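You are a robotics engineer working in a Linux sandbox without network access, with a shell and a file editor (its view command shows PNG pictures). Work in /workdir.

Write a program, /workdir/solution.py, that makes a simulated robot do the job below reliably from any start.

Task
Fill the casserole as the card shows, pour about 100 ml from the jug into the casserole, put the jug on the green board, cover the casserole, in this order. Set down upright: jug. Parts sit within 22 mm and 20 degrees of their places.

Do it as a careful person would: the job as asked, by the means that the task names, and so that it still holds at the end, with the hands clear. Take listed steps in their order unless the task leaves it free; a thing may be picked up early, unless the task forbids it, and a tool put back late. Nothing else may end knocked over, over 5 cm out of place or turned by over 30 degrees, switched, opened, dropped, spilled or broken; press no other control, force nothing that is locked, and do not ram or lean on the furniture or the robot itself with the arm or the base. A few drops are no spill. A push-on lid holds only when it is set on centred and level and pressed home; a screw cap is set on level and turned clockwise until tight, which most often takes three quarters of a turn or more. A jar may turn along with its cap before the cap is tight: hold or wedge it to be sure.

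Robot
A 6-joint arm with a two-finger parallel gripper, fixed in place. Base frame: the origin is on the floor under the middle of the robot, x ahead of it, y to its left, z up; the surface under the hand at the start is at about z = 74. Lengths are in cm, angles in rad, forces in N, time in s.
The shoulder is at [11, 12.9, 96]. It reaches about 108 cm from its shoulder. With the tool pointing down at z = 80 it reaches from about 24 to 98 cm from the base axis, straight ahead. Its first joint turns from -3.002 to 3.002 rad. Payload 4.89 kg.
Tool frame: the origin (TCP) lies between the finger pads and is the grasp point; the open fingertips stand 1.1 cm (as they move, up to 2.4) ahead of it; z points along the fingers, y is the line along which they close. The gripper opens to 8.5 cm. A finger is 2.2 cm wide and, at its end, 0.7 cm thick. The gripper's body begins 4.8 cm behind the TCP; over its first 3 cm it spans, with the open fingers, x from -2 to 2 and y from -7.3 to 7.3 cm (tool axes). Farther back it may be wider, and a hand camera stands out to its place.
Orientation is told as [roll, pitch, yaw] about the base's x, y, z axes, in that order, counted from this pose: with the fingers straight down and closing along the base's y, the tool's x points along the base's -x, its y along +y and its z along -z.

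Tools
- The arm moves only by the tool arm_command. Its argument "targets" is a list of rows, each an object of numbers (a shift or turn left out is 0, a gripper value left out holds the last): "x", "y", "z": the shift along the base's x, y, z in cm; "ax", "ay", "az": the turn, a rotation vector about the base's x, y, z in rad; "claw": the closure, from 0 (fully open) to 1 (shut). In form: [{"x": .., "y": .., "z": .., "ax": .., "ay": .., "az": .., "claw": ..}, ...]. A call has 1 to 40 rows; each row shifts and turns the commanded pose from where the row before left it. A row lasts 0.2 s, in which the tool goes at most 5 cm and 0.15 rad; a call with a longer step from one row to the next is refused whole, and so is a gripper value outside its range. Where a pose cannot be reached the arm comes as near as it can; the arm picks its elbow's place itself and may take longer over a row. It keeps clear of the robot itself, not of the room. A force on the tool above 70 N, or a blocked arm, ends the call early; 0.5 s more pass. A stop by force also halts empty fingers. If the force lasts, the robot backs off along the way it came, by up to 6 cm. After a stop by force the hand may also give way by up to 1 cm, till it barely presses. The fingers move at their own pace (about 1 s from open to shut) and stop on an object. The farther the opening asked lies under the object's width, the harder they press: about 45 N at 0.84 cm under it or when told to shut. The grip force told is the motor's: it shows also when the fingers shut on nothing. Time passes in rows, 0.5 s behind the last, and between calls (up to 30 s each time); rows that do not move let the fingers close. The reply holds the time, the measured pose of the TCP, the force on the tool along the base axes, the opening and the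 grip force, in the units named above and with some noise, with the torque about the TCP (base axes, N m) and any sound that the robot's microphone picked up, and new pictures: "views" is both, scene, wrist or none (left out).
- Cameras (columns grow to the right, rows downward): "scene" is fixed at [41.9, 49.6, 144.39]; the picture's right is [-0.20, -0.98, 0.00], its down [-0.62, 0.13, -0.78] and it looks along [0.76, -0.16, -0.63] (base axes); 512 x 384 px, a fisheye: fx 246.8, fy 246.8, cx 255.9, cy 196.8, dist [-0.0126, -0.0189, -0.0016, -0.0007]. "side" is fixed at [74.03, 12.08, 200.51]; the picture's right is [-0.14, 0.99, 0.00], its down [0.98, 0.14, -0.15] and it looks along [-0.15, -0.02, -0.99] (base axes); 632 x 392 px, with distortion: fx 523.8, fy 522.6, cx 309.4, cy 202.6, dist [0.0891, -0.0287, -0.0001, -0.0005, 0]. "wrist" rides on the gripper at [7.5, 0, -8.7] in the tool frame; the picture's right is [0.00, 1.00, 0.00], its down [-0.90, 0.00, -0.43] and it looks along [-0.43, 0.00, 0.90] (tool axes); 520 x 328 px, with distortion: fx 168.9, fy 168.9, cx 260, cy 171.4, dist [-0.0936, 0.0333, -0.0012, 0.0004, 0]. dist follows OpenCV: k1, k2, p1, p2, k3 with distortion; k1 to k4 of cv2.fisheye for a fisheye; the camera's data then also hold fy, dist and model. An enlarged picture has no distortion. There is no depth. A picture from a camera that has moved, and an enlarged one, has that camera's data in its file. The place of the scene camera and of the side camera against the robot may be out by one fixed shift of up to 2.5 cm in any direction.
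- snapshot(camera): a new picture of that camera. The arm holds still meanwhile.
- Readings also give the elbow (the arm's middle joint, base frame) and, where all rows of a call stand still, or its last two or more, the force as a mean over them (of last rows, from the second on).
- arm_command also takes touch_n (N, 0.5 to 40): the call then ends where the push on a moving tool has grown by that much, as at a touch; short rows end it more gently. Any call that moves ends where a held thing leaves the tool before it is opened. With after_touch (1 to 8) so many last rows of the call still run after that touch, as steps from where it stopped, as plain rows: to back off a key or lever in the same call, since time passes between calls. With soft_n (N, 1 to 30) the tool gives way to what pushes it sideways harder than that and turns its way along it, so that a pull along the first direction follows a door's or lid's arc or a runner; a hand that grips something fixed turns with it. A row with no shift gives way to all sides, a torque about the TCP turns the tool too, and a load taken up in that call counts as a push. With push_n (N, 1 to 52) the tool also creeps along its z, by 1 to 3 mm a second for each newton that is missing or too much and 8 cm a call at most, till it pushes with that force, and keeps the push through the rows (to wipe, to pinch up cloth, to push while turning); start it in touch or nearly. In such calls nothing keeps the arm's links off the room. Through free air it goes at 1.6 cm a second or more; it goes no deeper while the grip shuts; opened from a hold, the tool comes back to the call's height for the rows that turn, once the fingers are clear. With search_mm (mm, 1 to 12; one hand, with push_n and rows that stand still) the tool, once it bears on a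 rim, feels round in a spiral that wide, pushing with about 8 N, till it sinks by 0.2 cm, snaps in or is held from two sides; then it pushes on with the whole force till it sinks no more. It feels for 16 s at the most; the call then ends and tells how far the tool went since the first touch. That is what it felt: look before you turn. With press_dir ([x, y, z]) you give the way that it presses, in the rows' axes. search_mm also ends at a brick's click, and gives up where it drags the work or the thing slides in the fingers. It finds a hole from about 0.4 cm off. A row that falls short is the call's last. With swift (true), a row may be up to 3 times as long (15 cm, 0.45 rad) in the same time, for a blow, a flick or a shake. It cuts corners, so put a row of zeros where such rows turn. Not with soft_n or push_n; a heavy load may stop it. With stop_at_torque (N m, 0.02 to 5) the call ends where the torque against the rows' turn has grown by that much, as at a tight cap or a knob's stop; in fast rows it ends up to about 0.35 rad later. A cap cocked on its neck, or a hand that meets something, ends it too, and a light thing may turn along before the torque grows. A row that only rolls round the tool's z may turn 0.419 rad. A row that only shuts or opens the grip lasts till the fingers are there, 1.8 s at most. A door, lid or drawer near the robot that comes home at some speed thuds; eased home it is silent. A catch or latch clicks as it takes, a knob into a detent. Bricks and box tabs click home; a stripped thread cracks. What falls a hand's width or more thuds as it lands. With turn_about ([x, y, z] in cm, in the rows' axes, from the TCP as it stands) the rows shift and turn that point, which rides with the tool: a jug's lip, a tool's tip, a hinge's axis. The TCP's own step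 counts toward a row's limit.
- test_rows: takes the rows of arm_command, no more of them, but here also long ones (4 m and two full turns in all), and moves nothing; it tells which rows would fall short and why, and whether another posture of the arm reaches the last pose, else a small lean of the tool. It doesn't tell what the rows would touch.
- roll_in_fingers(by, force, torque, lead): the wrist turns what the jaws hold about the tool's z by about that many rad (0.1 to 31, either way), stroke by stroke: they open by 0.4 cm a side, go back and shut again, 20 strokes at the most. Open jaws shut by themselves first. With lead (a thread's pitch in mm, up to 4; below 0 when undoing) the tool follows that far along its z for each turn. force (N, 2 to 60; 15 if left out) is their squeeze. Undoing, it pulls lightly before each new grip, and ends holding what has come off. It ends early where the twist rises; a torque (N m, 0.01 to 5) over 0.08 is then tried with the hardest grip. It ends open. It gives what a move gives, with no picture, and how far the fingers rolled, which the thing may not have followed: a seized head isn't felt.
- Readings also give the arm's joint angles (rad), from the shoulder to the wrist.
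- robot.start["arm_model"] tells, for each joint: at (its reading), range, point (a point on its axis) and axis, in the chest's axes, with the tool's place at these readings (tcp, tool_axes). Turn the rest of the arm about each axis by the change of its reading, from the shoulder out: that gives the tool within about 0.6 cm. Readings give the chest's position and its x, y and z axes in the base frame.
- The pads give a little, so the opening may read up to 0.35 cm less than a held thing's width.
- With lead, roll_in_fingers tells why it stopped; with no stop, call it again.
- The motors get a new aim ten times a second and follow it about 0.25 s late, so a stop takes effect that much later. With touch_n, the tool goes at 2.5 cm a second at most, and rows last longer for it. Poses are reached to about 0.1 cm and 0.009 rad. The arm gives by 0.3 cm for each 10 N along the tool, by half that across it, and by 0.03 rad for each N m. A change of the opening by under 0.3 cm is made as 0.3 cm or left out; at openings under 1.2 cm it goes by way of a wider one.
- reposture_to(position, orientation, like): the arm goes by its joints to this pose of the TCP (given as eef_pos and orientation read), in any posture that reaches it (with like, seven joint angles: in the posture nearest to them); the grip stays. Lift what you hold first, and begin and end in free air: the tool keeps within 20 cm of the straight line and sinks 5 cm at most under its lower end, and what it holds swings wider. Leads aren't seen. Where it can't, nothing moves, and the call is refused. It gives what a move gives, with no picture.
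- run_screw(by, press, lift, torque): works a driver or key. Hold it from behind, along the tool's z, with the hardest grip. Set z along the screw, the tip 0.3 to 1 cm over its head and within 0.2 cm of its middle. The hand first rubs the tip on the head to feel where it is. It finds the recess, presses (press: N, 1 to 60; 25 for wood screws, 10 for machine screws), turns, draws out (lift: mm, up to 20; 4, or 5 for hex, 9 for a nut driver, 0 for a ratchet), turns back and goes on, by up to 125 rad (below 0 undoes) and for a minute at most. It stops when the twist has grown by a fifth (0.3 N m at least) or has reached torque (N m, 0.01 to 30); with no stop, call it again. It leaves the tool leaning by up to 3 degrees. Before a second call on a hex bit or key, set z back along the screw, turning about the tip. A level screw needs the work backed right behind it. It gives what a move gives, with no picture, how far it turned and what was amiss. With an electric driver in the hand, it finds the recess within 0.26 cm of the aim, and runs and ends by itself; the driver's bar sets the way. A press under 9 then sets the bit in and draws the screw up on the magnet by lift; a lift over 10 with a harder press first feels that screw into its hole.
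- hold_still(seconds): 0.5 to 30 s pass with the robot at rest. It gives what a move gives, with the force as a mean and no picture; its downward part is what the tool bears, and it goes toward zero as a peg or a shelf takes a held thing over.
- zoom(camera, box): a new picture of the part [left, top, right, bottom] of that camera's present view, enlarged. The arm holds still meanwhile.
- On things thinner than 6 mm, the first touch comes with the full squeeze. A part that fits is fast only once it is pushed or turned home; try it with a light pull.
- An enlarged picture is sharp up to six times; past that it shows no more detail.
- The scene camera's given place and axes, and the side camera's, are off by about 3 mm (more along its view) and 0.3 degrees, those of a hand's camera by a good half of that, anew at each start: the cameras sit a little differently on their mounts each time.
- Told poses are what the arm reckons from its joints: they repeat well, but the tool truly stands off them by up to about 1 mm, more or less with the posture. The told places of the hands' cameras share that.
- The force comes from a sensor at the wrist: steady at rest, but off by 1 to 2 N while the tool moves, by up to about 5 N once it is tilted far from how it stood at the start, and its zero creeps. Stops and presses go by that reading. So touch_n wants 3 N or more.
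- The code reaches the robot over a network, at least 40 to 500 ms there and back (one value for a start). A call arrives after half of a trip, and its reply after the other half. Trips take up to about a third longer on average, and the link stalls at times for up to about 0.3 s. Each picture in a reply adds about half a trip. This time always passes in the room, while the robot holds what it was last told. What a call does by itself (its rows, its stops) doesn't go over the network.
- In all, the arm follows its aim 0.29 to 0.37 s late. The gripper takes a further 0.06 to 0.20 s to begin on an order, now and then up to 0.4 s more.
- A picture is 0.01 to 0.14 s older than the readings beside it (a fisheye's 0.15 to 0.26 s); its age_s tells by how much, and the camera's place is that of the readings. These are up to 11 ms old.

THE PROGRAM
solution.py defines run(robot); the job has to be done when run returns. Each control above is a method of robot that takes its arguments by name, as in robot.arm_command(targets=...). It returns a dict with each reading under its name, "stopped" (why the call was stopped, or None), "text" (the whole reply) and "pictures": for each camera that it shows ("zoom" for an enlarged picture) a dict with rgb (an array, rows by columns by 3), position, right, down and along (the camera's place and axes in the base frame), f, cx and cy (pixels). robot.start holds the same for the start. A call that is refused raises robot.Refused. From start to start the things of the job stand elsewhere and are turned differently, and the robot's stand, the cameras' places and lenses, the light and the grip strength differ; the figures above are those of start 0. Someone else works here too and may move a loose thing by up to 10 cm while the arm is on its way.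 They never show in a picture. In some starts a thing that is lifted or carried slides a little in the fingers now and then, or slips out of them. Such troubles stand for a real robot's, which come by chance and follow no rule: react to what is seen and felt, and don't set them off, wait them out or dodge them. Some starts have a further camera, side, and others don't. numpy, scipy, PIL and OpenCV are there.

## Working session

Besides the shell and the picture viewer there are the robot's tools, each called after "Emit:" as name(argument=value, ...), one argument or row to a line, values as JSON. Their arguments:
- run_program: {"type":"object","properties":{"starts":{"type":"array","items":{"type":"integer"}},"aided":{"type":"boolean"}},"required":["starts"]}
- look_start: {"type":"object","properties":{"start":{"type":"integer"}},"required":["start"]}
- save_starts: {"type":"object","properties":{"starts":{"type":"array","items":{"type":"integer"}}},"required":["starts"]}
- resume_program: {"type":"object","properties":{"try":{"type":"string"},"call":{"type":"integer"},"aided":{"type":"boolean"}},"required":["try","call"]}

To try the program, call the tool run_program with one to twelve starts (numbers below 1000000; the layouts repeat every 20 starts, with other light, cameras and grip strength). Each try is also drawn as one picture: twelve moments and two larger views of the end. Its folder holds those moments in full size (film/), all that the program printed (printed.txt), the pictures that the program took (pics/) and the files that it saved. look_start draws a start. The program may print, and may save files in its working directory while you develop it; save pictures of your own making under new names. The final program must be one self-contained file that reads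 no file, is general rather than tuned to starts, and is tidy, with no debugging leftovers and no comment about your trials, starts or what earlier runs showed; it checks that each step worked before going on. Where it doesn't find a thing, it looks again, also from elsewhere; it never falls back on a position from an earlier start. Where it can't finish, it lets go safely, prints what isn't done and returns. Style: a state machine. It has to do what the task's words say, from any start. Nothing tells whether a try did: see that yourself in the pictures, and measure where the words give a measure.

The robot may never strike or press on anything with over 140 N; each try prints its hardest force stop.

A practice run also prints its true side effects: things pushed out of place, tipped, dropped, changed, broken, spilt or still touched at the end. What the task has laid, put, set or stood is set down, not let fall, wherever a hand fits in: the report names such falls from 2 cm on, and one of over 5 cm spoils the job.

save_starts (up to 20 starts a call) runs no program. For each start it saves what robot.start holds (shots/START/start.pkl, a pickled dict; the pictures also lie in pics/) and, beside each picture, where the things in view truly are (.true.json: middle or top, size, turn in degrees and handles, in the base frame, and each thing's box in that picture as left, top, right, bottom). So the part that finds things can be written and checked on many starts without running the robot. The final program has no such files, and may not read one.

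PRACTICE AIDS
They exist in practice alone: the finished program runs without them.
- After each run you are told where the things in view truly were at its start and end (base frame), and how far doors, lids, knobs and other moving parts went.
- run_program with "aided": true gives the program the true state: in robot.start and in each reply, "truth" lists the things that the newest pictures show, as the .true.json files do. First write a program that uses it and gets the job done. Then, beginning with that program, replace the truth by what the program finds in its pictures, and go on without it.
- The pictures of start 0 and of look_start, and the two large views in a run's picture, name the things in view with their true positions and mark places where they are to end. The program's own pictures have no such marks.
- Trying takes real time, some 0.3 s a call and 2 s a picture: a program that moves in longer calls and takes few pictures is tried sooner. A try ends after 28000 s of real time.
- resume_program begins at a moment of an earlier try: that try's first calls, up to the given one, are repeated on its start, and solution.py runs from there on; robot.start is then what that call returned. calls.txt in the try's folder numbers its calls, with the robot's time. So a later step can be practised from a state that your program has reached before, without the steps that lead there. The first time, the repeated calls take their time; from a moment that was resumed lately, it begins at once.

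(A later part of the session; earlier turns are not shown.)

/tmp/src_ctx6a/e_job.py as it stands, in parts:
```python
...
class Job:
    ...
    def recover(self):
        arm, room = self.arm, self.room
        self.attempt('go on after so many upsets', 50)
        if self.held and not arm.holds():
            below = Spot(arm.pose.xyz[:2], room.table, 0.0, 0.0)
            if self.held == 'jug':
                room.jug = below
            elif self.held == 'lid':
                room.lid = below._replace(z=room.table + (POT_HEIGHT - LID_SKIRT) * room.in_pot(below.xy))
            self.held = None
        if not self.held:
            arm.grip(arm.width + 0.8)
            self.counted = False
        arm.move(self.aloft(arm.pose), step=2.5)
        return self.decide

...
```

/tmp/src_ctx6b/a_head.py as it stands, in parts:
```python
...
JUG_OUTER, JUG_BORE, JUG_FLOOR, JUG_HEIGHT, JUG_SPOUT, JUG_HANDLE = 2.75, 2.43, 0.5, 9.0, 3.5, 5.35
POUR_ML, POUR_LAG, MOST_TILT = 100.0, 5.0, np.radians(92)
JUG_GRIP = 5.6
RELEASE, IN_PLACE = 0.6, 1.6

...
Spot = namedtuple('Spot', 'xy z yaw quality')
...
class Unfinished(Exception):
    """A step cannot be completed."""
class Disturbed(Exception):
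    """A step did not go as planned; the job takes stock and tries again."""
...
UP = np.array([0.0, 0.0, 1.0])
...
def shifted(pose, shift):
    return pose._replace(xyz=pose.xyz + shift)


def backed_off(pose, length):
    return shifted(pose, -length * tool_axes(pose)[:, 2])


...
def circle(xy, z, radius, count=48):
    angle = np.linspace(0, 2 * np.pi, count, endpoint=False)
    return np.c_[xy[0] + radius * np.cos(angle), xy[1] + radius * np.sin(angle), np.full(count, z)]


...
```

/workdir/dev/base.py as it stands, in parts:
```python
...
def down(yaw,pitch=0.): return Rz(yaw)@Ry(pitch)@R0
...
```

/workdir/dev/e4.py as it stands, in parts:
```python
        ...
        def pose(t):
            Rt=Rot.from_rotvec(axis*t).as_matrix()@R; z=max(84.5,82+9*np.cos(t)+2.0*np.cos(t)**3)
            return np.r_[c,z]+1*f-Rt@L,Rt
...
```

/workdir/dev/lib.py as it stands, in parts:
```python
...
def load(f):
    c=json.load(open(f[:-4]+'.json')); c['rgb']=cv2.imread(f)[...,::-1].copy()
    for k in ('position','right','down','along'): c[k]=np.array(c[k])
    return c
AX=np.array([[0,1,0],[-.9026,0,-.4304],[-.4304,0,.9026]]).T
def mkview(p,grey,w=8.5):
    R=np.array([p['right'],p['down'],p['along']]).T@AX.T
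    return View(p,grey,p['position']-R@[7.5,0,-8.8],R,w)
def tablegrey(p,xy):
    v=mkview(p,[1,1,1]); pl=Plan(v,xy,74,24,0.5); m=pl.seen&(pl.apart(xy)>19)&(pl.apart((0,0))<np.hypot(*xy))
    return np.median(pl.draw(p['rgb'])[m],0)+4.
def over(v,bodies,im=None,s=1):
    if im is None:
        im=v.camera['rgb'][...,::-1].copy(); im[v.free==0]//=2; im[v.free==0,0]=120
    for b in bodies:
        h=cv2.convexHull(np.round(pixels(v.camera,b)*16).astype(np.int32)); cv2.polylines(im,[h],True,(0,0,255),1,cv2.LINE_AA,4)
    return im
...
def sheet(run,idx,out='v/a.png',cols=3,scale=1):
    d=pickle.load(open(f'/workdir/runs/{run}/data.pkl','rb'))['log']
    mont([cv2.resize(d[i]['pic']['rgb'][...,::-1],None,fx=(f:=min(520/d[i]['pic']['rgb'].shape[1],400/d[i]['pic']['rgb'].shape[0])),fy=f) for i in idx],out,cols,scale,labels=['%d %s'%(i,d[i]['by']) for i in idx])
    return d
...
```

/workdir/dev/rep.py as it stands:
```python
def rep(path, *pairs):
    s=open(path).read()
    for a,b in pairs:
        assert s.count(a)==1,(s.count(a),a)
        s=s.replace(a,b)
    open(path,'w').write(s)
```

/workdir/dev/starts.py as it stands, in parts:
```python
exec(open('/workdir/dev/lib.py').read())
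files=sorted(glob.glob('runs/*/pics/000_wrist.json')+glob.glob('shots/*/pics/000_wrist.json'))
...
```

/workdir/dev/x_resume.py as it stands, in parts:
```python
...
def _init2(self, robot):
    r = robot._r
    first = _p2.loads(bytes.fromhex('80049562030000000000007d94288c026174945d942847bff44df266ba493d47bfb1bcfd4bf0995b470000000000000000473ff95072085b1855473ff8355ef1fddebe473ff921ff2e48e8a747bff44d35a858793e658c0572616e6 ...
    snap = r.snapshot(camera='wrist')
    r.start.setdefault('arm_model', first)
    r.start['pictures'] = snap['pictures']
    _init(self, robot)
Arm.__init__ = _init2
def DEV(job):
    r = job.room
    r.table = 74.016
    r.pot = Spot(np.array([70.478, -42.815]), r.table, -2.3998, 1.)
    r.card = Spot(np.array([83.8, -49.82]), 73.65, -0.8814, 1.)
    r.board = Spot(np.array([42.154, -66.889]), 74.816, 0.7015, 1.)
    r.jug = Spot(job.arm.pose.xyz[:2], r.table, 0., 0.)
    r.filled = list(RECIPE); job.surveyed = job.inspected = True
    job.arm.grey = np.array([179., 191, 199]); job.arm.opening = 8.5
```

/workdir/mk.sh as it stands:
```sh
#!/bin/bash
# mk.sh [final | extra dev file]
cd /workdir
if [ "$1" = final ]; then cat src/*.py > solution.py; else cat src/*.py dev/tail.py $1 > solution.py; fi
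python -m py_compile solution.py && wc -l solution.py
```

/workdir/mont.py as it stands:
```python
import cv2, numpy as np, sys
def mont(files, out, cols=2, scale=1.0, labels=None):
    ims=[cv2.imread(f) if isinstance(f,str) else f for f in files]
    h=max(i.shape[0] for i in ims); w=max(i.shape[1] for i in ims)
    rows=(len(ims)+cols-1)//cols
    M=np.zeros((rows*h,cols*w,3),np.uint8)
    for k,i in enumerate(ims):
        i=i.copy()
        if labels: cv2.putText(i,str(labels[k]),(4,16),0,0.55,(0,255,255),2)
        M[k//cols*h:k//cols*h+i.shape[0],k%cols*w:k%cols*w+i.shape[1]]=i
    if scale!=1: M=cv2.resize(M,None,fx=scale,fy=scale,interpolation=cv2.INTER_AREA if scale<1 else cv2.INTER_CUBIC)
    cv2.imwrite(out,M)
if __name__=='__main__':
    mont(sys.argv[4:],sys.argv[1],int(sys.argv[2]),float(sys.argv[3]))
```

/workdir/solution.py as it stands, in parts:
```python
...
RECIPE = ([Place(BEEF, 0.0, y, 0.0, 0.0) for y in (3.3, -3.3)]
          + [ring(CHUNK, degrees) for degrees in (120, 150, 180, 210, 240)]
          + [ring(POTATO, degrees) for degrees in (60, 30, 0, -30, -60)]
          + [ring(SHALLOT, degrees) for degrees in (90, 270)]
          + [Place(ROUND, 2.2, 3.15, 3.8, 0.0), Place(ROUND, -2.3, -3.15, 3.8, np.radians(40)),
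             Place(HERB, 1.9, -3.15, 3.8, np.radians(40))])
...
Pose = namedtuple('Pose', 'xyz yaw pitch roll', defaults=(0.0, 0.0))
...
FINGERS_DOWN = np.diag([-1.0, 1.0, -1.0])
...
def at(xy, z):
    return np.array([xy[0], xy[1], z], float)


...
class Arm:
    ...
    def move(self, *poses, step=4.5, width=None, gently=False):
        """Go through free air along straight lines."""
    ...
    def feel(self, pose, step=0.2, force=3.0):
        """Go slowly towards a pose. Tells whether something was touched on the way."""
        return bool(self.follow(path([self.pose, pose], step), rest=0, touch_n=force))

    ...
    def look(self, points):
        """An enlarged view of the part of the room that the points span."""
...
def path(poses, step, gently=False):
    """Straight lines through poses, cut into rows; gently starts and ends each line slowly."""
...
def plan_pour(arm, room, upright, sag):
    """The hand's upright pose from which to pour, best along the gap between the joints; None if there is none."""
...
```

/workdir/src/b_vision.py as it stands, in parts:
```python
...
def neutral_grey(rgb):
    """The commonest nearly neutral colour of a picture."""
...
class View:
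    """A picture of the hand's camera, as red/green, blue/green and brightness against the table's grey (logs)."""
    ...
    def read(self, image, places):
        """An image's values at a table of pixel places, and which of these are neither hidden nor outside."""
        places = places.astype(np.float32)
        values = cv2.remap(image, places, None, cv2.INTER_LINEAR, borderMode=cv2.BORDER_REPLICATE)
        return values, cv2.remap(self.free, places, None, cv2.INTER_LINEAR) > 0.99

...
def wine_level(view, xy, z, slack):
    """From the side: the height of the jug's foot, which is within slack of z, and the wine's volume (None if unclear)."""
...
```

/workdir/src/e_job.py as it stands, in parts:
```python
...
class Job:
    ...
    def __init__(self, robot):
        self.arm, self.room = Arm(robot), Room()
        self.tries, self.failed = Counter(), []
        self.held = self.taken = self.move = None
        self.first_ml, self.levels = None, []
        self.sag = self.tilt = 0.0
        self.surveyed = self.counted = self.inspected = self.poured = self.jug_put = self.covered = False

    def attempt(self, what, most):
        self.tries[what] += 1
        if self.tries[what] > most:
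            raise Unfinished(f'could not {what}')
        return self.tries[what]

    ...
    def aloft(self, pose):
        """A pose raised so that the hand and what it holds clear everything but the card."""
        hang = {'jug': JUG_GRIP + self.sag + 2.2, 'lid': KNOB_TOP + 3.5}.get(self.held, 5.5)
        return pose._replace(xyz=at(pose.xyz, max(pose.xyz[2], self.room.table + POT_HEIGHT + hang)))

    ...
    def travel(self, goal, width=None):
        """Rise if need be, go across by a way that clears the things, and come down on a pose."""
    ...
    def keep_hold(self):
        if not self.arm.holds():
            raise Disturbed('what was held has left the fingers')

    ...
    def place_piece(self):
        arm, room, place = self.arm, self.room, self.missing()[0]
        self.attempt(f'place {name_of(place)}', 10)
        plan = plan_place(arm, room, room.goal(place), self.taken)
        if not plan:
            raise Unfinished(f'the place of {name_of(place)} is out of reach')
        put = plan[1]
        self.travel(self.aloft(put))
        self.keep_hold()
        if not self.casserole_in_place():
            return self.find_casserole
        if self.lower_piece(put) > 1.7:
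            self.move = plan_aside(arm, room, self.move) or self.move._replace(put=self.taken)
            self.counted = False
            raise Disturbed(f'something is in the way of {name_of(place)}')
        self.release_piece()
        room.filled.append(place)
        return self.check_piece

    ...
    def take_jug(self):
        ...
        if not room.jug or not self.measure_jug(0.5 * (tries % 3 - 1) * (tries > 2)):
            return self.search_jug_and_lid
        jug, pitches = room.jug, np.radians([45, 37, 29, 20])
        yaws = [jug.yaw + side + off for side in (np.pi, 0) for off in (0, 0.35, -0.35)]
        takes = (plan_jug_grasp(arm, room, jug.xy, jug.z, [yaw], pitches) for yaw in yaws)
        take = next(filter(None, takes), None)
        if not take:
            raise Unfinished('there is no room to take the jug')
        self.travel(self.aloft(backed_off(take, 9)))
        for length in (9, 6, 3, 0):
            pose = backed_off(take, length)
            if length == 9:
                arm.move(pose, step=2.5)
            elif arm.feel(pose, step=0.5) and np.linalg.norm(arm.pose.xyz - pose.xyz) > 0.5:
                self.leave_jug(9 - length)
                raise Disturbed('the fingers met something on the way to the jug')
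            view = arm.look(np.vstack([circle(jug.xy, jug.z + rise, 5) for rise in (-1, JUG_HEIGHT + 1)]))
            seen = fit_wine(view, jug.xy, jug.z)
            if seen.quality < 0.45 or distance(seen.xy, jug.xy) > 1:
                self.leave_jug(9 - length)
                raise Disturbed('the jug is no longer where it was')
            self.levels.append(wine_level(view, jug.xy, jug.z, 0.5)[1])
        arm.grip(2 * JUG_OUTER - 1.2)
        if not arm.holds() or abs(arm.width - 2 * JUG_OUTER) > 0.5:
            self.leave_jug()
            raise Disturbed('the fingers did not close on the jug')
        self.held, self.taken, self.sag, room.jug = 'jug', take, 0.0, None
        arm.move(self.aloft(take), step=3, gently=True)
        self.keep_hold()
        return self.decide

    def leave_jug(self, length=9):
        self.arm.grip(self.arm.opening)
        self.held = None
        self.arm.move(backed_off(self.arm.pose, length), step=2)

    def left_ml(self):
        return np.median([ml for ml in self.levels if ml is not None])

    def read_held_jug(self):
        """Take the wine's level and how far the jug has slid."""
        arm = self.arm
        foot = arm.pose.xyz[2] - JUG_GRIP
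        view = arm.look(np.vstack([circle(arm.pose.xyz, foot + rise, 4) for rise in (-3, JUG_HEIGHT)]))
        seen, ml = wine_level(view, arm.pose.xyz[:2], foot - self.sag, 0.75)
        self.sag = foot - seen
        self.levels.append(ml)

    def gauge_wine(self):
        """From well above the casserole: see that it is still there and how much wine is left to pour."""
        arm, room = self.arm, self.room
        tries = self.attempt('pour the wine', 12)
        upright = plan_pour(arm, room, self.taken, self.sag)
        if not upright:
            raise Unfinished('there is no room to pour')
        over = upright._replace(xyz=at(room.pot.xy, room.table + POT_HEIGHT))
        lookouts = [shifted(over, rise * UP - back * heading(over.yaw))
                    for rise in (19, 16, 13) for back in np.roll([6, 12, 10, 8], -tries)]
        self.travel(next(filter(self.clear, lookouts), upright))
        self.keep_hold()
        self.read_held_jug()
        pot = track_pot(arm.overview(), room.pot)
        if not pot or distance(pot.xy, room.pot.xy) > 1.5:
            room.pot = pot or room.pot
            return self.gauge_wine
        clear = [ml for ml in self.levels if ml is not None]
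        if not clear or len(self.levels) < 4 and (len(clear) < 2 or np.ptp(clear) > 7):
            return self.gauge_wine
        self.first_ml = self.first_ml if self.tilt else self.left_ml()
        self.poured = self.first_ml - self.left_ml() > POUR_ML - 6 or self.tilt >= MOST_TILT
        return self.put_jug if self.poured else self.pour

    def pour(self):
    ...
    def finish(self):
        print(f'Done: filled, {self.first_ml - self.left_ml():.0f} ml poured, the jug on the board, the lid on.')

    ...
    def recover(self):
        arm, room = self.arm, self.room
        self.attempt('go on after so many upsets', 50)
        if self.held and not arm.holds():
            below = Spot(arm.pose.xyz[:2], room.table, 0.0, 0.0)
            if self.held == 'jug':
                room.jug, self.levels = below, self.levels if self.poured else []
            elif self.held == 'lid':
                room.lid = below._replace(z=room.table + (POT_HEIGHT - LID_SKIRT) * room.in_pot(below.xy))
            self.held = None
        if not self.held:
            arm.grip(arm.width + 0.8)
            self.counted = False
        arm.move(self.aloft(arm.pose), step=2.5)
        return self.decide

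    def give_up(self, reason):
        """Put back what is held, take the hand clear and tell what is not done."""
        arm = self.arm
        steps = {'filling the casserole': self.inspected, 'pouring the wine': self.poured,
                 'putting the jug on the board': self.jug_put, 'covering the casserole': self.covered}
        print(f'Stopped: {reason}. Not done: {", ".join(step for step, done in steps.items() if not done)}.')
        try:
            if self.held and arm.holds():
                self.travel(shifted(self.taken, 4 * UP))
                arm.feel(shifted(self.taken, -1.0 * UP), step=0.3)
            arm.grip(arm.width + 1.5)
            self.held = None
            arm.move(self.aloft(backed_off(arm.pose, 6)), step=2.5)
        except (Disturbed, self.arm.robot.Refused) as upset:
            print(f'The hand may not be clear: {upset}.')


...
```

```bash
cd /workdir && cat > dev/held2.py <<'E'
exec(open('dev/lib.py').read())
import os
g=neutral_grey(load(sorted(glob.glob('runs/055_start145/pics/*_wrist.png'))[1])['rgb'])
for n in ('367','371','379','382','385','390'):
    p=load(f'runs/055_start145/pics/{n}_zoom.png'); v=mkview(p,g,5.3)
    R=np.array([p['right'],p['down'],p['along']]).T@AX.T; tcp=p['position']-R@[7.5,0,-8.8]
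    foot=tcp[2]-JUG_GRIP
    print(n,[ '%.2f/%s'%(foot-s,None if ml is None else round(ml)) for s,ml in (wine_level(v,tcp[:2],foot-k,0.75) for k in (0,1.5,3))])
res={}
for f in sorted(glob.glob('runs/0[1-5]*/data.pkl')):
    run=f.split('/')[1]
    if run<'016': continue
    d=pickle.load(open(f,'rb'))
    if 'log' not in d: continue
    L=[e for e in d['log'] if isinstance(e,dict) and e.get('by')=='read_held_jug']
    for e in L:
        v=View(e['pic'],e['grey'],e['xyz'],e['axes'],e['width']); foot=e['xyz'][2]-JUG_GRIP
        s0,ml0=wine_level(v,e['xyz'][:2],foot,0.75)
        if ml0 is None: continue
        for k in (1.2,1.6,2,2.5,3,3.5):
            s,ml=wine_level(v,e['xyz'][:2],foot+k,0.75)
            res.setdefault((ml0>60,k),[]).append((ml0,ml))
for key,r in sorted(res.items()):
    c=[(a,b) for a,b in r if b is not None]
    print(key,len(r),'clear',len(c),'agree',sum(abs(a-b)<7 for a,b in c), np.round([b for a,b in c][:14]))
E
python dev/held2.py
```

```text
367 ['-0.11/116', '1.50/None', '3.00/None']
371 ['0.00/None', '1.50/None', '3.00/None']
379 ['0.00/None', '1.50/None', '2.29/3']
382 ['0.00/None', '1.50/None', '2.69/2']
385 ['0.00/None', '1.50/None', '3.33/2']
390 ['0.00/None', '1.50/None', '3.00/None']
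(np.False_, 1.2) 120 clear 44 agree 35 [10. 13. 11.  9. 13. 14. 14. 13. 13. 10. 13. 13. 13. 15.]
(np.False_, 1.6) 120 clear 0 agree 0 []
(np.False_, 2) 120 clear 0 agree 0 []
(np.False_, 2.5) 120 clear 6 agree 0 [50. 45. 52. 75. 51. 89.]
(np.False_, 3) 120 clear 10 agree 0 [51. 47. 45. 75. 50. 52. 47. 48. 89. 87.]
(np.False_, 3.5) 120 clear 12 agree 0 [50. 45. 52. 46. 45. 75. 50. 51. 47. 48. 89. 88.]
(np.True_, 1.2) 59 clear 33 agree 31 [112. 114. 114. 111. 112. 111. 111. 112. 113. 111. 111. 112. 112. 112.]
(np.True_, 1.6) 59 clear 0 agree 0 []
(np.True_, 2) 59 clear 0 agree 0 []
(np.True_, 2.5) 59 clear 0 agree 0 []
(np.True_, 3) 59 clear 0 agree 0 []
(np.True_, 3.5) 59 clear 0 agree 0 []
```

```bash
cd /workdir && python - <<'E'
exec(open('dev/lib.py').read())
g=neutral_grey(load(sorted(glob.glob('runs/055_start145/pics/*_wrist.png'))[1])['rgb'])
p=load(f'runs/055_start145/pics/371_zoom.png'); v=mkview(p,g,5.3)
R=np.array([p['right'],p['down'],p['along']]).T@AX.T; tcp=p['position']-R@[7.5,0,-8.8]
foot=tcp[2]-JUG_GRIP
print([ '%.2f/%s'%(foot-s,None if ml is None else round(ml)) for s,ml in (wine_level(v,tcp[:2],foot-k,0.75) for k in (3,4,4.5,5))])
im=None
for k in (3,4,5):
    im=over(v,[np.vstack([circle(tcp,foot-k+z,JUG_BORE) for z in (.5,6.8)])],im)
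cv2.imwrite('v/a.png',cv2.resize(im,None,fx=1.5,fy=1.5))
E
python - <<'E'
import sys; sys.path.insert(0,'/workdir/dev')
from rep import rep
rep('/workdir/src/a_head.py', ("JUG_GRIP = 5.6\n", "JUG_GRIP, MOST_SAG = 5.6, 5.0\n"))
rep('/workdir/src/e_job.py',
("""        self.first_ml, self.levels = None, []
        self.sag = self.tilt = 0.0
""", """        self.levels, self.doubts = [], 0
        self.first_ml = self.poured_ml = self.sag = self.tilt = 0.0
"""),
("""        self.travel(self.aloft(backed_off(take, 9)))
        for length in (9, 6, 3, 0):
""", """        self.travel(self.aloft(backed_off(take, 9)))
        levels = []
        for length in (9, 6, 3, 0):
"""),
("""            self.levels.append(wine_level(view, jug.xy, jug.z, 0.5)[1])
""", """            levels.append(wine_level(view, jug.xy, jug.z, 0.5)[1])
"""),
("""        self.held, self.taken, self.sag, room.jug = 'jug', take, 0.0, None
        arm.move(self.aloft(take), step=3, gently=True)
        self.keep_hold()
        return self.decide
""", """        self.held, self.taken, room.jug = 'jug', take, None
        self.levels, self.sag, self.tilt = [ml for ml in levels if ml is not None], 0.0, 0.0
        arm.move(self.aloft(take), step=3, gently=True)
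        self.read_held_jug()
        return self.regrip_jug if self.doubts else self.decide
"""),
("""    def left_ml(self):
        return np.median([ml for ml in self.levels if ml is not None])

    def read_held_jug(self):
        \"\"\"Take the wine's level and how far the jug has slid.\"\"\"
        arm = self.arm
        foot = arm.pose.xyz[2] - JUG_GRIP
        view = arm.look(np.vstack([circle(arm.pose.xyz, foot + rise, 4) for rise in (-3, JUG_HEIGHT)]))
        seen, ml = wine_level(view, arm.pose.xyz[:2], foot - self.sag, 0.75)
        self.sag = foot - seen
        self.levels.append(ml)
""", """    def read_held_jug(self):
        \"\"\"Take the wine's level and how far the jug has slid. Where it is not seen as it was taken, it may hang far down.\"\"\"
        arm = self.arm
        self.keep_hold()
        foot = arm.pose.xyz[2] - JUG_GRIP
        view = arm.look(np.vstack([circle(arm.pose.xyz, foot + rise, 4) for rise in (-3, JUG_HEIGHT)]))
        seen, ml = wine_level(view, arm.pose.xyz[:2], foot, 0.75)
        if ml is None:
            self.sag, self.doubts = MOST_SAG, self.doubts + 1
        else:
            self.sag, self.doubts = foot - seen, 0
            self.levels.append(ml)

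    def stand_jug(self, put):
        \"\"\"Set the jug down by feel and take the hand away.\"\"\"
        arm = self.arm
        self.travel(self.aloft(put))
        self.read_held_jug()
        arm.move(shifted(put, (max(self.sag, 0) + 1.5) * UP), step=3, gently=True)
        if not arm.feel(shifted(put, -1.5 * UP)):
            raise Disturbed('the jug did not touch down')
        self.room.jug = Spot(put.xyz[:2], put.xyz[2] - JUG_GRIP, put.yaw + np.pi, 1.0)
        self.leave_jug()

    def regrip_jug(self):
        self.attempt('get a firm hold of the jug', 5)
        self.stand_jug(self.taken)
        raise Disturbed('the jug did not sit in the fingers as it was taken')
"""),
("""        tries = self.attempt('pour the wine', 12)
        upright = plan_pour(arm, room, self.taken, self.sag)
        if not upright:
            raise Unfinished('there is no room to pour')
        over""", """        tries = self.attempt('pour the wine', 20)
        upright = self.upright_for_pouring(0.0)
        over"""),
("""        self.travel(next(filter(self.clear, lookouts), upright))
        self.keep_hold()
        self.read_held_jug()
""", """        self.travel(next(filter(self.clear, lookouts), self.aloft(upright)))
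        self.read_held_jug()
"""),
("""        clear = [ml for ml in self.levels if ml is not None]
        if not clear or len(self.levels) < 4 and (len(clear) < 2 or np.ptp(clear) > 7):
            return self.gauge_wine
        self.first_ml = self.first_ml if self.tilt else self.left_ml()
        self.poured = self.first_ml - self.left_ml() > POUR_ML - 6 or self.tilt >= MOST_TILT
        return self.put_jug if self.poured else self.pour
""", """        emptied = self.tilt >= MOST_TILT
        agreed = len(self.levels) > 3 or len(self.levels) > 1 and np.ptp(self.levels) < 7
        if not emptied and (self.doubts or not agreed):
            return self.regrip_jug if self.doubts > 2 else self.gauge_wine
        self.poured_ml = max(self.first_ml - np.median(self.levels), 0)
        self.poured = emptied or self.poured_ml > POUR_ML - 6
        return self.put_jug if self.poured else self.pour
"""),
("""    def gauge_wine(self):
""", """    def upright_for_pouring(self, sag):
        upright = plan_pour(self.arm, self.room, self.taken, sag)
        if not upright:
            raise Unfinished('there is no room to pour')
        return upright

    def gauge_wine(self):
"""),
("""        upright = plan_pour(arm, room, self.taken, self.sag)
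        left, aim = self.left_ml(), max(self.first_ml - POUR_ML, 0)
""", """        upright, left = self.upright_for_pouring(self.sag), np.median(self.levels)
        self.first_ml = self.first_ml or left
        aim = max(self.first_ml - POUR_ML, 0)
"""),
("""        self.travel(self.aloft(put))
        self.read_held_jug()
        arm.move(shifted(put, (max(self.sag, 0) + 1.5) * UP), step=3, gently=True)
        if not arm.feel(shifted(put, -1.5 * UP)):
            raise Disturbed('the jug did not touch down')
        room.jug = Spot(room.board.xy, room.board.z, put.yaw + np.pi, 1.0)
        self.leave_jug()
        return self.check_jug
""", """        self.stand_jug(put)
        return self.check_jug
"""),
("{self.first_ml - self.left_ml():.0f}", "{self.poured_ml:.0f}"),
("""                room.jug, self.levels = below, self.levels if self.poured else []
""", """                room.jug = below
"""),
("""                self.travel(shifted(self.taken, 4 * UP))
""", """                self.travel(shifted(self.taken, (MOST_SAG + 1) * UP))
"""))
E
cd /workdir; ./mk.sh final; awk 'length>125' solution.py
```

```text
['3.00/None', '4.09/103', '4.07/102', '5.00/None']
1987 solution.py
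```

View /workdir/v/a.png

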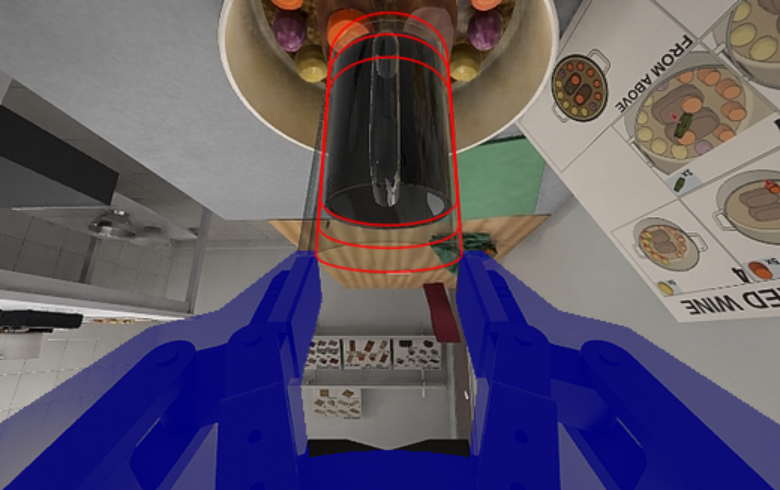

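```bash
cd /workdir && grep -n "fit_lid\|fit_jug" runs/032_start65/log.txt | head -5; python - <<'E'
exec(open('dev/lib.py').read())
d=pickle.load(open('runs/032_start65/data.pkl','rb')); print(d['room'],d['table'],d['trim'])
s=pickle.load(open('shots/5/start.pkl','rb'))
p=load('runs/055_start145/pics/367_zoom.png'); R=np.array([p['right'],p['down'],p['along']]).T@AX.T; tcp=p['position']-R@[7.5,0,-8.8]
print(tcp, np.degrees(Rotation.from_matrix(R@FINGERS_DOWN).as_euler('ZXY')))
g=tablegrey(load(sorted(glob.glob('runs/055_start145/pics/*_wrist.png'))[1]),np.array([67.1,8.9])); print(g)
src=open('dev/x_resume.py').read()
head=src[:src.index('def DEV')]
import re
head=re.sub(r"fromhex\('[0-9a-f]+'\)","fromhex('%s')"%pickle.dumps(s['arm_model']).hex(),head)
open('dev/x_res145.py','w').write(head+f'''def DEV(job):
    r, arm = job.room, job.arm
    r.table = {d['table']}
    r.pot = Spot(np.array([67.1, 8.9]), r.table, {d['room']['pot'][2]}, 1.)
    r.card = Spot(np.array({list(map(float,d['room']['card'][0]))}), {d['room']['card'][1]}, {d['room']['card'][2]}, 1.)
    r.board = Spot(np.array({list(map(float,d['room']['board'][0]))}), {d['room']['board'][1]}, {d['room']['board'][2]}, 1.)
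    r.filled = list(RECIPE); job.surveyed = job.inspected = True
    arm.grey = np.array({list(map(float,g))}); arm.opening = 8.5; arm.asked = 4.3
    job.held, job.levels = 'jug', [116., 117, 116, 117]
    yaw = np.radians({np.degrees(Rotation.from_matrix(R@FINGERS_DOWN).as_euler('ZXY'))[0]})
    if arm.pose.xyz[2] < 93:
        job.taken = Pose(at(arm.pose.xyz, r.table + JUG_GRIP), arm.pose.yaw, np.radians(45))
        job.read_held_jug()
        return job.regrip_jug if job.doubts else job.decide
    job.taken = Pose(at({list(map(float,tcp[:2]))}, r.table + JUG_GRIP), yaw, np.radians(45))
''')
E
./mk.sh dev/x_res145.py; tail -18 solution.py | cut -c1-150
```

```text
449: 616.1      fit_lid -> [63.86 54.12] z74.02 y0 q1.00
457: 621.5      fit_jug -> [49.19 30.27] z74.02 y85 q1.00
458: 621.5      fit_jug -> [49.19 30.27] z74.02 y85 q1.00
517: 712.6      fit_lid -> [64.01 54.12] z74.02 y0 q1.00
520: 714.8      fit_lid -> [64.01 54.12] z74.02 y0 q0.97
{'pot': (array([67.11,  8.93]), np.float64(74.02469156223974), np.float64(-1.6144295580947543), 1.0), 'card': (array([84.44, 12.94]), np.float64(73.925), np.float64(-0.043633231299857744), 1.0), 'board': (array([ 81.29, -30.22]), np.float64(74.82469156223974), np.float64(1.831398740197353), np.float64(0.9492333592006139)), 'jug': (array([ 81.26, -30.16]), np.float64(74.82469156223974), np.float64(1.5707963267948961), 1.0), 'lid': (array([67.11,  8.93]), np.float64(81.92469156223974), 0.0, 1.0)} 74.02469156223974 [-0.   -0.08 -0.09]
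[49.04 30.17 79.66] [-94.79  -0.06 -44.99]
[157. 156. 156.]
2074 solution.py
    r.start['pictures'] = snap['pictures']
    _init(self, robot)
Arm.__init__ = _init2
def DEV(job):
    r, arm = job.room, job.arm
    r.table = 74.02469156223974
    r.pot = Spot(np.array([67.1, 8.9]), r.table, -1.6144295580947543, 1.)
    r.card = Spot(np.array([84.44202391227239, 12.940544620461786]), 73.925, -0.043633231299857744, 1.)
    r.board = Spot(np.array([81.2860708315581, -30.222037290607545]), 74.82469156223974, 1.831398740197353, 1.)
    r.filled = list(RECIPE); job.surveyed = job.inspected = True
    arm.grey = np.array([157.0, 156.0, 156.0]); arm.opening = 8.5; arm.asked = 4.3
    job.held, job.levels = 'jug', [116., 117, 116, 117]
    yaw = np.radians(-94.7893068013513)
    if arm.pose.xyz[2] < 93:
        job.taken = Pose(at(arm.pose.xyz, r.table + JUG_GRIP), arm.pose.yaw, np.radians(45))
        job.read_held_jug()
        return job.regrip_jug if job.doubts else job.decide
    job.taken = Pose(at([49.03698702, 30.165310163999997], r.table + JUG_GRIP), yaw, np.radians(45))
```

Emit:
resume_program(
  try="runs/055_start145",
  call=323,
  aided=true,
)

```text
start 145: the program ran to its end; ended at 778 s after 66 calls; force stops 0; side effects: none; picture: runs/062_start145/film.png
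truly, at the start (base frame, cm): casserole middle [67.1, 8.9, 78.3], turned -93.0 degrees; seared beef joint middle [90.8, -41.7, 76.7], turned -162.0 degrees; seared beef joint middle [78.2, -45.0, 76.7], turned -167.0 degrees; carrot chunk middle [86.9, -15.1, 76.2], turned -108.0 degrees; carrot chunk middle [80.7, -16.7, 76.2], turned -162.0 degrees; carrot chunk middle [74.5, -18.4, 76.2], turned -22.0 degrees; carrot chunk middle [68.3, -20.0, 76.2], turned -112.0 degrees; carrot chunk middle [88.5, -21.2, 76.2], turned -120.0 degrees; potato half middle [90.1, -27.2, 76.0], turned -74.0 degrees; potato half middle [83.9, -28.9, 76.0], turned 17.0 degrees; potato half middle [77.8, -30.6, 76.0], turned -49.0 degrees; potato half middle [71.6, -32.2, 76.0], turned -129.0 degrees; potato half middle [69.9, -26.1, 76.0], turned -58.0 degrees; peeled shallot middle [82.3, -22.8, 76.4], turned -158.0 degrees; peeled shallot middle [76.1, -24.5, 76.4], turned -78.0 degrees; carrot round middle [91.9, -33.7, 75.4], turned -52.0 degrees
truly, at the end (base frame, cm): casserole middle [67.1, 8.9, 78.3], turned -93.0 degrees; seared beef joint middle [63.7, 8.9, 76.4], turned -92.0 degrees; seared beef joint middle [70.4, 8.7, 76.4], turned -92.0 degrees; carrot chunk middle [71.8, 16.3, 75.9], turned -70.0 degrees; carrot chunk middle [67.6, 17.7, 75.9], turned -60.0 degrees; carrot chunk middle [59.4, 13.8, 75.9], turned -164.0 degrees; carrot chunk middle [63.0, 16.9, 75.9], turned -158.0 degrees; carrot chunk middle [74.9, 13.0, 75.9], turned -78.0 degrees; potato half middle [74.6, 4.0, 75.8], turned -30.0 degrees; potato half middle [71.3, 1.0, 75.8], turned -59.0 degrees; potato half middle [66.9, 0.1, 75.8], turned -89.0 degrees; potato half middle [62.4, 1.2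, 75.8], turned -123.0 degrees; potato half middle [59.1, 4.7, 75.8], turned 26.0 degrees; peeled shallot middle [75.8, 8.4, 76.2], turned -144.0 degrees; peeled shallot middle [58.1, 9.2, 76.2], turned -61.0 degrees; carrot round middle [70.0, 6.5, 78.9], turned -38.0 degrees
664 again: the jug did not sit in the fingers as it was taken
Done: filled, 100 ml poured, the jug on the board, the lid on.
```

```bash
cd /workdir && grep -v "pic \|track_\|spot_" runs/062_start145/log.txt | cut -c1-120 | head -48; python - <<'E'
exec(open('dev/lib.py').read())
d=pickle.load(open('runs/062_start145/data.pkl','rb'))['log']
idx=[i for i,e in enumerate(d) if e['by'] in('read_held_jug','measure_jug','check_jug','check_lid')]
sheet('062_start145',idx,cols=4,scale=0.7)
E
```

```text
 654.0   # [49.12 30.16 90.36] y-95 p45 r-0 w5.36/0.00 40.5N [-0.1  0.6 -0.6] 
 654.0      wine_level -> [84.76, None]
 654.0 STATE regrip_jug
 656.3   # [49.19 30.22 95.34] y-95 p45 r-0 w5.36/4.30 39.5N [-0.5  0.6 -1.1] 
 656.3      wine_level -> [89.74, None]
 658.7   # [49.1  30.11 86.11] y-95 p45 r-0 w5.36/4.30 40.0N [-0.4  0.6 -1.5] 
 660.9   # [49.08 30.17 85.03] y-95 p45 r-0 w5.36/4.30 40.2N [-0.4  0.8 -0.7] stopped in row 8: the force on the tool ch
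 662.6   # [49.08 30.17 85.03] y-95 p45 r-0 w8.52/8.50 0.1N [-0.3  0.8  1.6] 
 664.5   # [49.6  36.46 91.34] y-95 p45 r-0 w8.52/8.50 0.0N [-0.2  0.9  1.3] 
 664.5 DISTURBED the jug did not sit in the fingers as it was taken
 664.5 STATE recover
 665.6   # [49.61 36.45 91.34] y-95 p45 r-0 w8.52/8.50 0.0N [-0.1  0.8  1.3] 
 666.7   # [49.61 36.45 91.34] y-95 p45 r-0 w8.52/8.50 0.0N [-0.2  0.6  1.4] 
 666.7 STATE decide
 666.7 STATE take_jug
 671.6   # [53.62 33.46 90.94] y35 p-11 r-0 w8.52/8.50 0.1N [ 0.  -0.4  1. ] 
 671.6      fit_jug -> [49.12 29.38] z74.02 y86 q1.00
 671.6      fit_jug -> [49.12 29.38] z74.02 y86 q1.00
 676.8   # [49.62 35.7  88.1 ] y-94 p45 r0 w8.52/8.50 0.0N [-0.1  0.3  1.7] 
 677.9   # [49.57 35.75 86.  ] y-94 p45 r-0 w8.52/8.50 0.1N [-0.2  0.3  2. ] 
 677.9      fit_wine -> [49.03 29.  ] z74.02 yNone q1.00
 677.9      wine_level -> [74.30, 116.50]
 680.1   # [49.43 33.51 83.91] y-94 p45 r-0 w8.52/8.50 0.0N [0.  0.9 1.8] 
 680.1      fit_wine -> [49.03 29.  ] z74.02 yNone q1.00
 680.1      wine_level -> [74.26, 116.50]
 682.2   # [49.28 31.55 81.76] y-94 p45 r0 w8.52/8.50 0.1N [-0.4  0.7  1.7] 
 682.2      fit_wine -> [49.03 28.91] z74.02 yNone q0.99
 682.2      wine_level -> [74.26, 115.76]
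 684.4   # [49.1  29.32 79.62] y-94 p45 r0 w8.52/8.50 0.0N [-0.4  0.7  1.7] 
 684.4      fit_wine -> [49.03 28.91] z74.02 yNone q1.00
 684.4      wine_level -> [74.30, 115.01]
 686.5   # [49.11 29.35 79.54] y-94 p45 r0 w5.28/4.30 36.3N [-0.3  0.5  1.7] 
 689.0   # [49.11 29.37 90.36] y-94 p45 r-0 w5.28/4.30 36.3N [-0.1  0.2 -1.3] 
 689.0      wine_level -> [85.03, 115.76]
 689.0 STATE decide
 689.0 STATE gauge_wine
 693.2   # [ 67.65  20.92 101.47] y-93 p45 r0 w5.28/4.30 36.4N [-0.5  0.6 -1.4] 
 693.2      wine_level -> [96.22, 115.01]
 693.2 STATE pour
 697.9   # [67.01  7.13 86.53] y-92 p45 r0 w5.28/4.30 36.4N [ 0.1  0.5 -1. ] 
 706.5   # [67.13  8.99 86.04] y-92 p-18 r0 w5.28/4.30 36.3N [ 0.1 -0.8 -1.5] 
 712.2   # [67.15  8.49 85.75] y-92 p-37 r-0 w5.28/4.30 36.3N [-0.2 -1.2 -2. ] 
 717.6   # [67.03  7.16 86.52] y-92 p45 r-0 w5.28/4.30 36.0N [-0.3  0.6  0. ] 
 717.6 STATE gauge_wine
 722.0   # [ 67.54  18.88 101.49] y-93 p45 r-0 w5.28/4.30 36.1N [-0.4  0.1  0. ] 
 722.0      wine_level -> [96.20, 14.84]
 722.0 STATE put_jug
 727.0   # [ 81.23 -12.22 100.43] y-90 p45 r0 w5.28/4.30 35.2N [0.  1.  0.2] 
```

View /workdir/v/a.png

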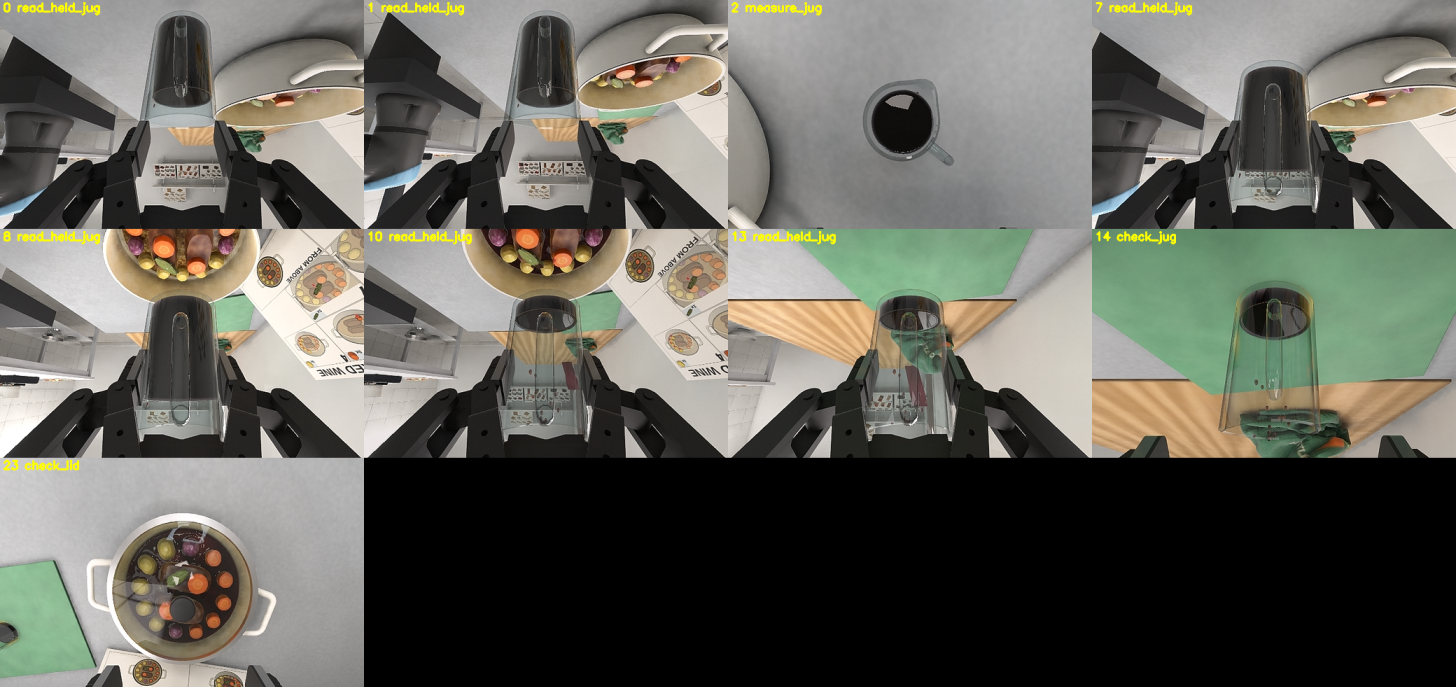

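```bash
cd /workdir && sed -i 's/JUG_GRIP, MOST_SAG = 5.6, 5.0/JUG_GRIP, MOST_SAG = 5.6, 5.5/' src/a_head.py && ./mk.sh dev/x_res145.py
```

```text
2074 solution.py
```

Emit:
resume_program(
  try="runs/055_start145",
  call=324,
  aided=true,
)

```text
start 145: the program ran to its end; ended at 833 s after 90 calls; force stops 0; side effects: spilled 9 ml or g; something was spilt; picture: runs/063_start145/film.png
truly, at the start (base frame, cm): casserole middle [67.1, 8.9, 78.3], turned -93.0 degrees; seared beef joint middle [90.8, -41.7, 76.7], turned -162.0 degrees; seared beef joint middle [78.2, -45.0, 76.7], turned -167.0 degrees; carrot chunk middle [86.9, -15.1, 76.2], turned -108.0 degrees; carrot chunk middle [80.7, -16.7, 76.2], turned -162.0 degrees; carrot chunk middle [74.5, -18.4, 76.2], turned -22.0 degrees; carrot chunk middle [68.3, -20.0, 76.2], turned -112.0 degrees; carrot chunk middle [88.5, -21.2, 76.2], turned -120.0 degrees; potato half middle [90.1, -27.2, 76.0], turned -74.0 degrees; potato half middle [83.9, -28.9, 76.0], turned 17.0 degrees; potato half middle [77.8, -30.6, 76.0], turned -49.0 degrees; potato half middle [71.6, -32.2, 76.0], turned -129.0 degrees; potato half middle [69.9, -26.1, 76.0], turned -58.0 degrees; peeled shallot middle [82.3, -22.8, 76.4], turned -158.0 degrees; peeled shallot middle [76.1, -24.5, 76.4], turned -78.0 degrees; carrot round middle [91.9, -33.7, 75.4], turned -52.0 degrees
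truly, at the end (base frame, cm): casserole middle [67.2, 8.6, 78.3], turned -92.0 degrees; seared beef joint middle [63.8, 8.6, 76.4], turned -92.0 degrees; seared beef joint middle [70.5, 8.4, 76.4], turned -92.0 degrees; carrot chunk middle [71.9, 16.1, 75.9], turned -70.0 degrees; carrot chunk middle [67.7, 17.4, 75.9], turned -59.0 degrees; carrot chunk middle [59.5, 13.4, 75.9], turned -163.0 degrees; carrot chunk middle [63.0, 16.5, 75.9], turned -157.0 degrees; carrot chunk middle [75.0, 12.7, 75.9], turned -77.0 degrees; potato half middle [74.8, 3.7, 75.8], turned -29.0 degrees; potato half middle [71.5, 0.8, 75.8], turned -59.0 degrees; potato half middle [67.1, -0.2, 75.8], turned -89.0 degrees; potato half middle [62.5, 0.8, 75.8], turned -123.0 degrees; potato half middle [59.2, 4.3, 75.8], turned 27.0 degrees; peeled shallot middle [75.9, 8.2, 76.2], turned -144.0 degrees; peeled shallot middle [58.3, 8.9, 76.2], turned -60.0 degrees; carrot round middle [70.1, 6.2, 78.9], turned -37.0 degrees
677 again: the jug did not sit in the fingers as it was taken
701 again: the arm was stopped (stopped in row 9: the held thing left the tool; the commanded pose is now the measured one)
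Done: filled, 99 ml poured, the jug on the board, the lid on.
```

```bash
cd /workdir && r=$(ls -d runs/*_start145 | tail -1); echo $r; grep -v "pic \|track_\|spot_" $r/log.txt | cut -c1-120 | head -34
```

```text
runs/063_start145
 658.2   # [ 67.66  20.78 101.53] y-93 p45 r0 w5.36/0.00 39.7N [-0.3  0.7 -0.9] 
 658.2 STATE decide
 658.2 STATE gauge_wine
 659.8   # [ 67.62  20.95 101.5 ] y-92 p45 r0 w5.36/4.30 40.2N [-0.5  0.4 -1.3] 
 659.8      wine_level -> [95.90, None]
 659.8 STATE gauge_wine
 662.1   # [ 67.47  18.9  101.58] y-92 p45 r0 w5.36/4.30 40.0N [-0.3  0.7 -0.9] 
 662.1      wine_level -> [95.98, None]
 662.1 STATE gauge_wine
 664.6   # [ 67.55  16.92 101.54] y-93 p45 r-0 w5.36/4.30 39.8N [ 0.   0.9 -0.7] 
 664.6      wine_level -> [95.94, None]
 664.6 STATE regrip_jug
 668.6   # [49.   30.1  95.86] y-95 p45 r-0 w5.36/4.30 39.6N [ 0.1  0.2 -0.8] 
 668.6      wine_level -> [90.26, None]
 671.0   # [48.99 30.18 86.58] y-95 p45 r0 w5.36/4.30 39.8N [-0.2  0.3 -0.1] 
 673.6   # [48.98 30.19 85.  ] y-95 p45 r0 w5.36/4.30 39.2N [-0.8  0.9 -0.5] stopped in row 10: the force on the tool ch
 675.4   # [48.98 30.19 85.  ] y-95 p45 r0 w8.52/8.50 0.0N [-0.9  0.9  1.8] 
 677.3   # [49.51 36.56 91.33] y-95 p45 r0 w8.52/8.50 0.1N [-0.5  0.3  1.5] 
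 677.3 DISTURBED the jug did not sit in the fingers as it was taken
 677.3 STATE recover
 678.4   # [49.52 36.55 91.33] y-95 p45 r0 w8.52/8.50 0.1N [-0.2  0.3  1.3] 
 679.5   # [49.52 36.55 91.34] y-95 p45 r0 w8.52/8.50 0.0N [-0.4  0.3  1.4] 
 679.5 STATE decide
 679.5 STATE take_jug
 684.4   # [53.5  33.3  90.92] y35 p-12 r-0 w8.52/8.50 0.1N [ 0.1 -0.5  1.1] 
 684.4      fit_jug -> [49.07 29.35] z74.02 y86 q1.00
 684.4      fit_jug -> [49.07 29.35] z74.02 y86 q1.00
 689.7   # [49.49 35.75 88.14] y-94 p45 r-0 w8.52/8.50 0.0N [0.2 0.5 1.4] 
 690.7   # [49.51 35.75 85.96] y-94 p45 r0 w8.52/8.50 0.0N [-0.5  0.6  1.5] 
 690.7      fit_wine -> [48.97 28.98] z74.02 yNone q1.00
 690.7      wine_level -> [74.34, 115.76]
 693.0   # [49.39 33.58 83.85] y-94 p45 r0 w8.52/8.50 0.1N [-0.4  0.6  1.4] 
 693.0      fit_wine -> [48.97 28.98] z74.02 yNone q1.00
 693.0      wine_level -> [74.26, 116.50]
```

```bash
cd /workdir && awk '$1>696 && $1<765' runs/063_start145/log.txt | grep -v "track_\|spot_" | cut -c1-150 | head -64; python - <<'E'
exec(open('dev/lib.py').read())
d=pickle.load(open('runs/063_start145/data.pkl','rb'))['log']
idx=[i for i,e in enumerate(d) if 696<e['t']<760][:12]
sheet('063_start145',idx,cols=4,scale=0.7)
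E
```

```text
 697.4   # [49.09 29.36 79.63] y-95 p45 r0 w8.52/8.50 0.0N [-0.3  1.   1.6] 
 697.4    pic 11 take_jug
 697.4      fit_wine -> [48.97 28.94] z74.02 yNone q1.00
 697.4      wine_level -> [74.26, 115.01]
 699.2   # [49.09 29.37 79.64] y-94 p45 r0 w5.32/4.30 36.4N [-0.3  0.7  1.7] 
 701.4   # [49.14 29.38 90.28] y-94 p45 r-0 w4.36/4.30 0.1N [-0.3  0.1  1.5] stopped in row 9: the held thing left the tool; the commanded pose is now
 701.4 DISTURBED the arm was stopped (stopped in row 9: the held thing left the tool; the commanded pose is now the measured one)
 701.4 STATE recover
 702.7   # [49.14 29.37 90.28] y-94 p45 r-0 w5.16/5.16 0.1N [-0.2  0.1  1.4] 
 703.8   # [49.14 29.37 90.28] y-94 p45 r-0 w5.16/5.16 0.1N [-0.2  0.1  1.5] 
 703.8 STATE decide
 703.8 STATE take_jug
 708.9   # [53.66 32.56 91.01] y34 p-12 r0 w8.52/8.50 0.1N [ 0.  -0.6  0.8] 
 708.9    pic 12 measure_jug
 708.9      fit_jug -> [49.98 27.88] z74.02 y76 q1.00
 708.9      fit_jug -> [49.98 27.88] z74.02 y76 q1.00
 714.3   # [51.51 34.01 88.08] y-104 p45 r-0 w8.52/8.50 0.0N [-0.2 -0.3  1.9] 
 715.4   # [51.5  34.01 86.  ] y-104 p45 r-0 w8.52/8.50 0.1N [0.  0.2 1.9] 
 715.4    pic 13 take_jug
 715.4      fit_wine -> [49.81 27.52] z74.02 yNone q0.97
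 715.4      wine_level -> [74.30, 108.34]
 717.5   # [51.02 31.99 83.76] y-104 p45 r0 w8.52/8.50 0.1N [-0.1  0.   1.6] 
 717.5    pic 14 take_jug
 717.5      fit_wine -> [49.83 27.5 ] z74.02 yNone q0.99
 717.5      wine_level -> [74.30, 108.34]
 719.5   # [50.45 29.97 81.73] y-104 p45 r0 w8.52/8.50 0.2N [0.  0.  2.2] 
 719.5    pic 15 take_jug
 719.5      fit_wine -> [49.8  27.52] z74.02 yNone q1.00
 719.5      wine_level -> [74.26, 108.34]
 721.8   # [49.97 27.84 79.65] y-104 p45 r0 w8.52/8.50 0.1N [-0.2  0.3  1.8] 
 721.8    pic 16 take_jug
 721.8      fit_wine -> [49.76 27.43] z74.02 yNone q1.00
 721.8      wine_level -> [74.22, 107.59]
 723.8   # [49.96 27.85 79.67] y-104 p45 r0 w5.28/4.30 38.0N [-0.9  0.2  2.2] 
 726.3   # [49.99 27.9  90.27] y-104 p45 r-0 w5.28/4.30 38.0N [-0.1  0.1 -0.9] 
 726.3    pic 17 read_held_jug
 726.3      wine_level -> [84.86, 107.59]
 726.3 STATE decide
 726.3 STATE gauge_wine
 730.8   # [ 67.39  14.91 101.55] y-93 p45 r-0 w5.28/4.30 38.5N [-0.6  0.7 -1.2] 
 730.8    pic 18 read_held_jug
 730.8      wine_level -> [96.18, 106.85]
 730.8    pic 19 gauge_wine
 730.8 STATE pour
 735.0   # [67.03  7.2  86.62] y-92 p45 r0 w5.28/4.30 37.9N [-0.1  0.2 -0.6] 
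 743.7   # [67.09  8.72 85.8 ] y-92 p-23 r0 w5.28/4.30 38.0N [ 0.  -0.7 -1.6] 
 749.4   # [67.1   8.11 86.06] y-92 p-42 r-0 w5.28/4.30 37.7N [-0.2 -1.5 -1.7] 
 754.7   # [66.98  7.18 86.57] y-92 p45 r0 w5.28/4.30 38.3N [-0.1  0.5  0.4] 
 754.7 STATE gauge_wine
 759.3   # [ 67.66  20.84 101.51] y-92 p45 r0 w5.28/4.30 37.7N [-0.2  0.3  0.1] 
 759.3    pic 20 read_held_jug
 759.3      wine_level -> [95.98, 9.65]
 759.3    pic 21 gauge_wine
 759.3 STATE put_jug
 764.7   # [ 81.27 -12.21 100.44] y-90 p45 r0 w5.28/4.30 37.4N [ 0.1  0.2 -0.1] 
 764.7    pic 22 put_jug
```

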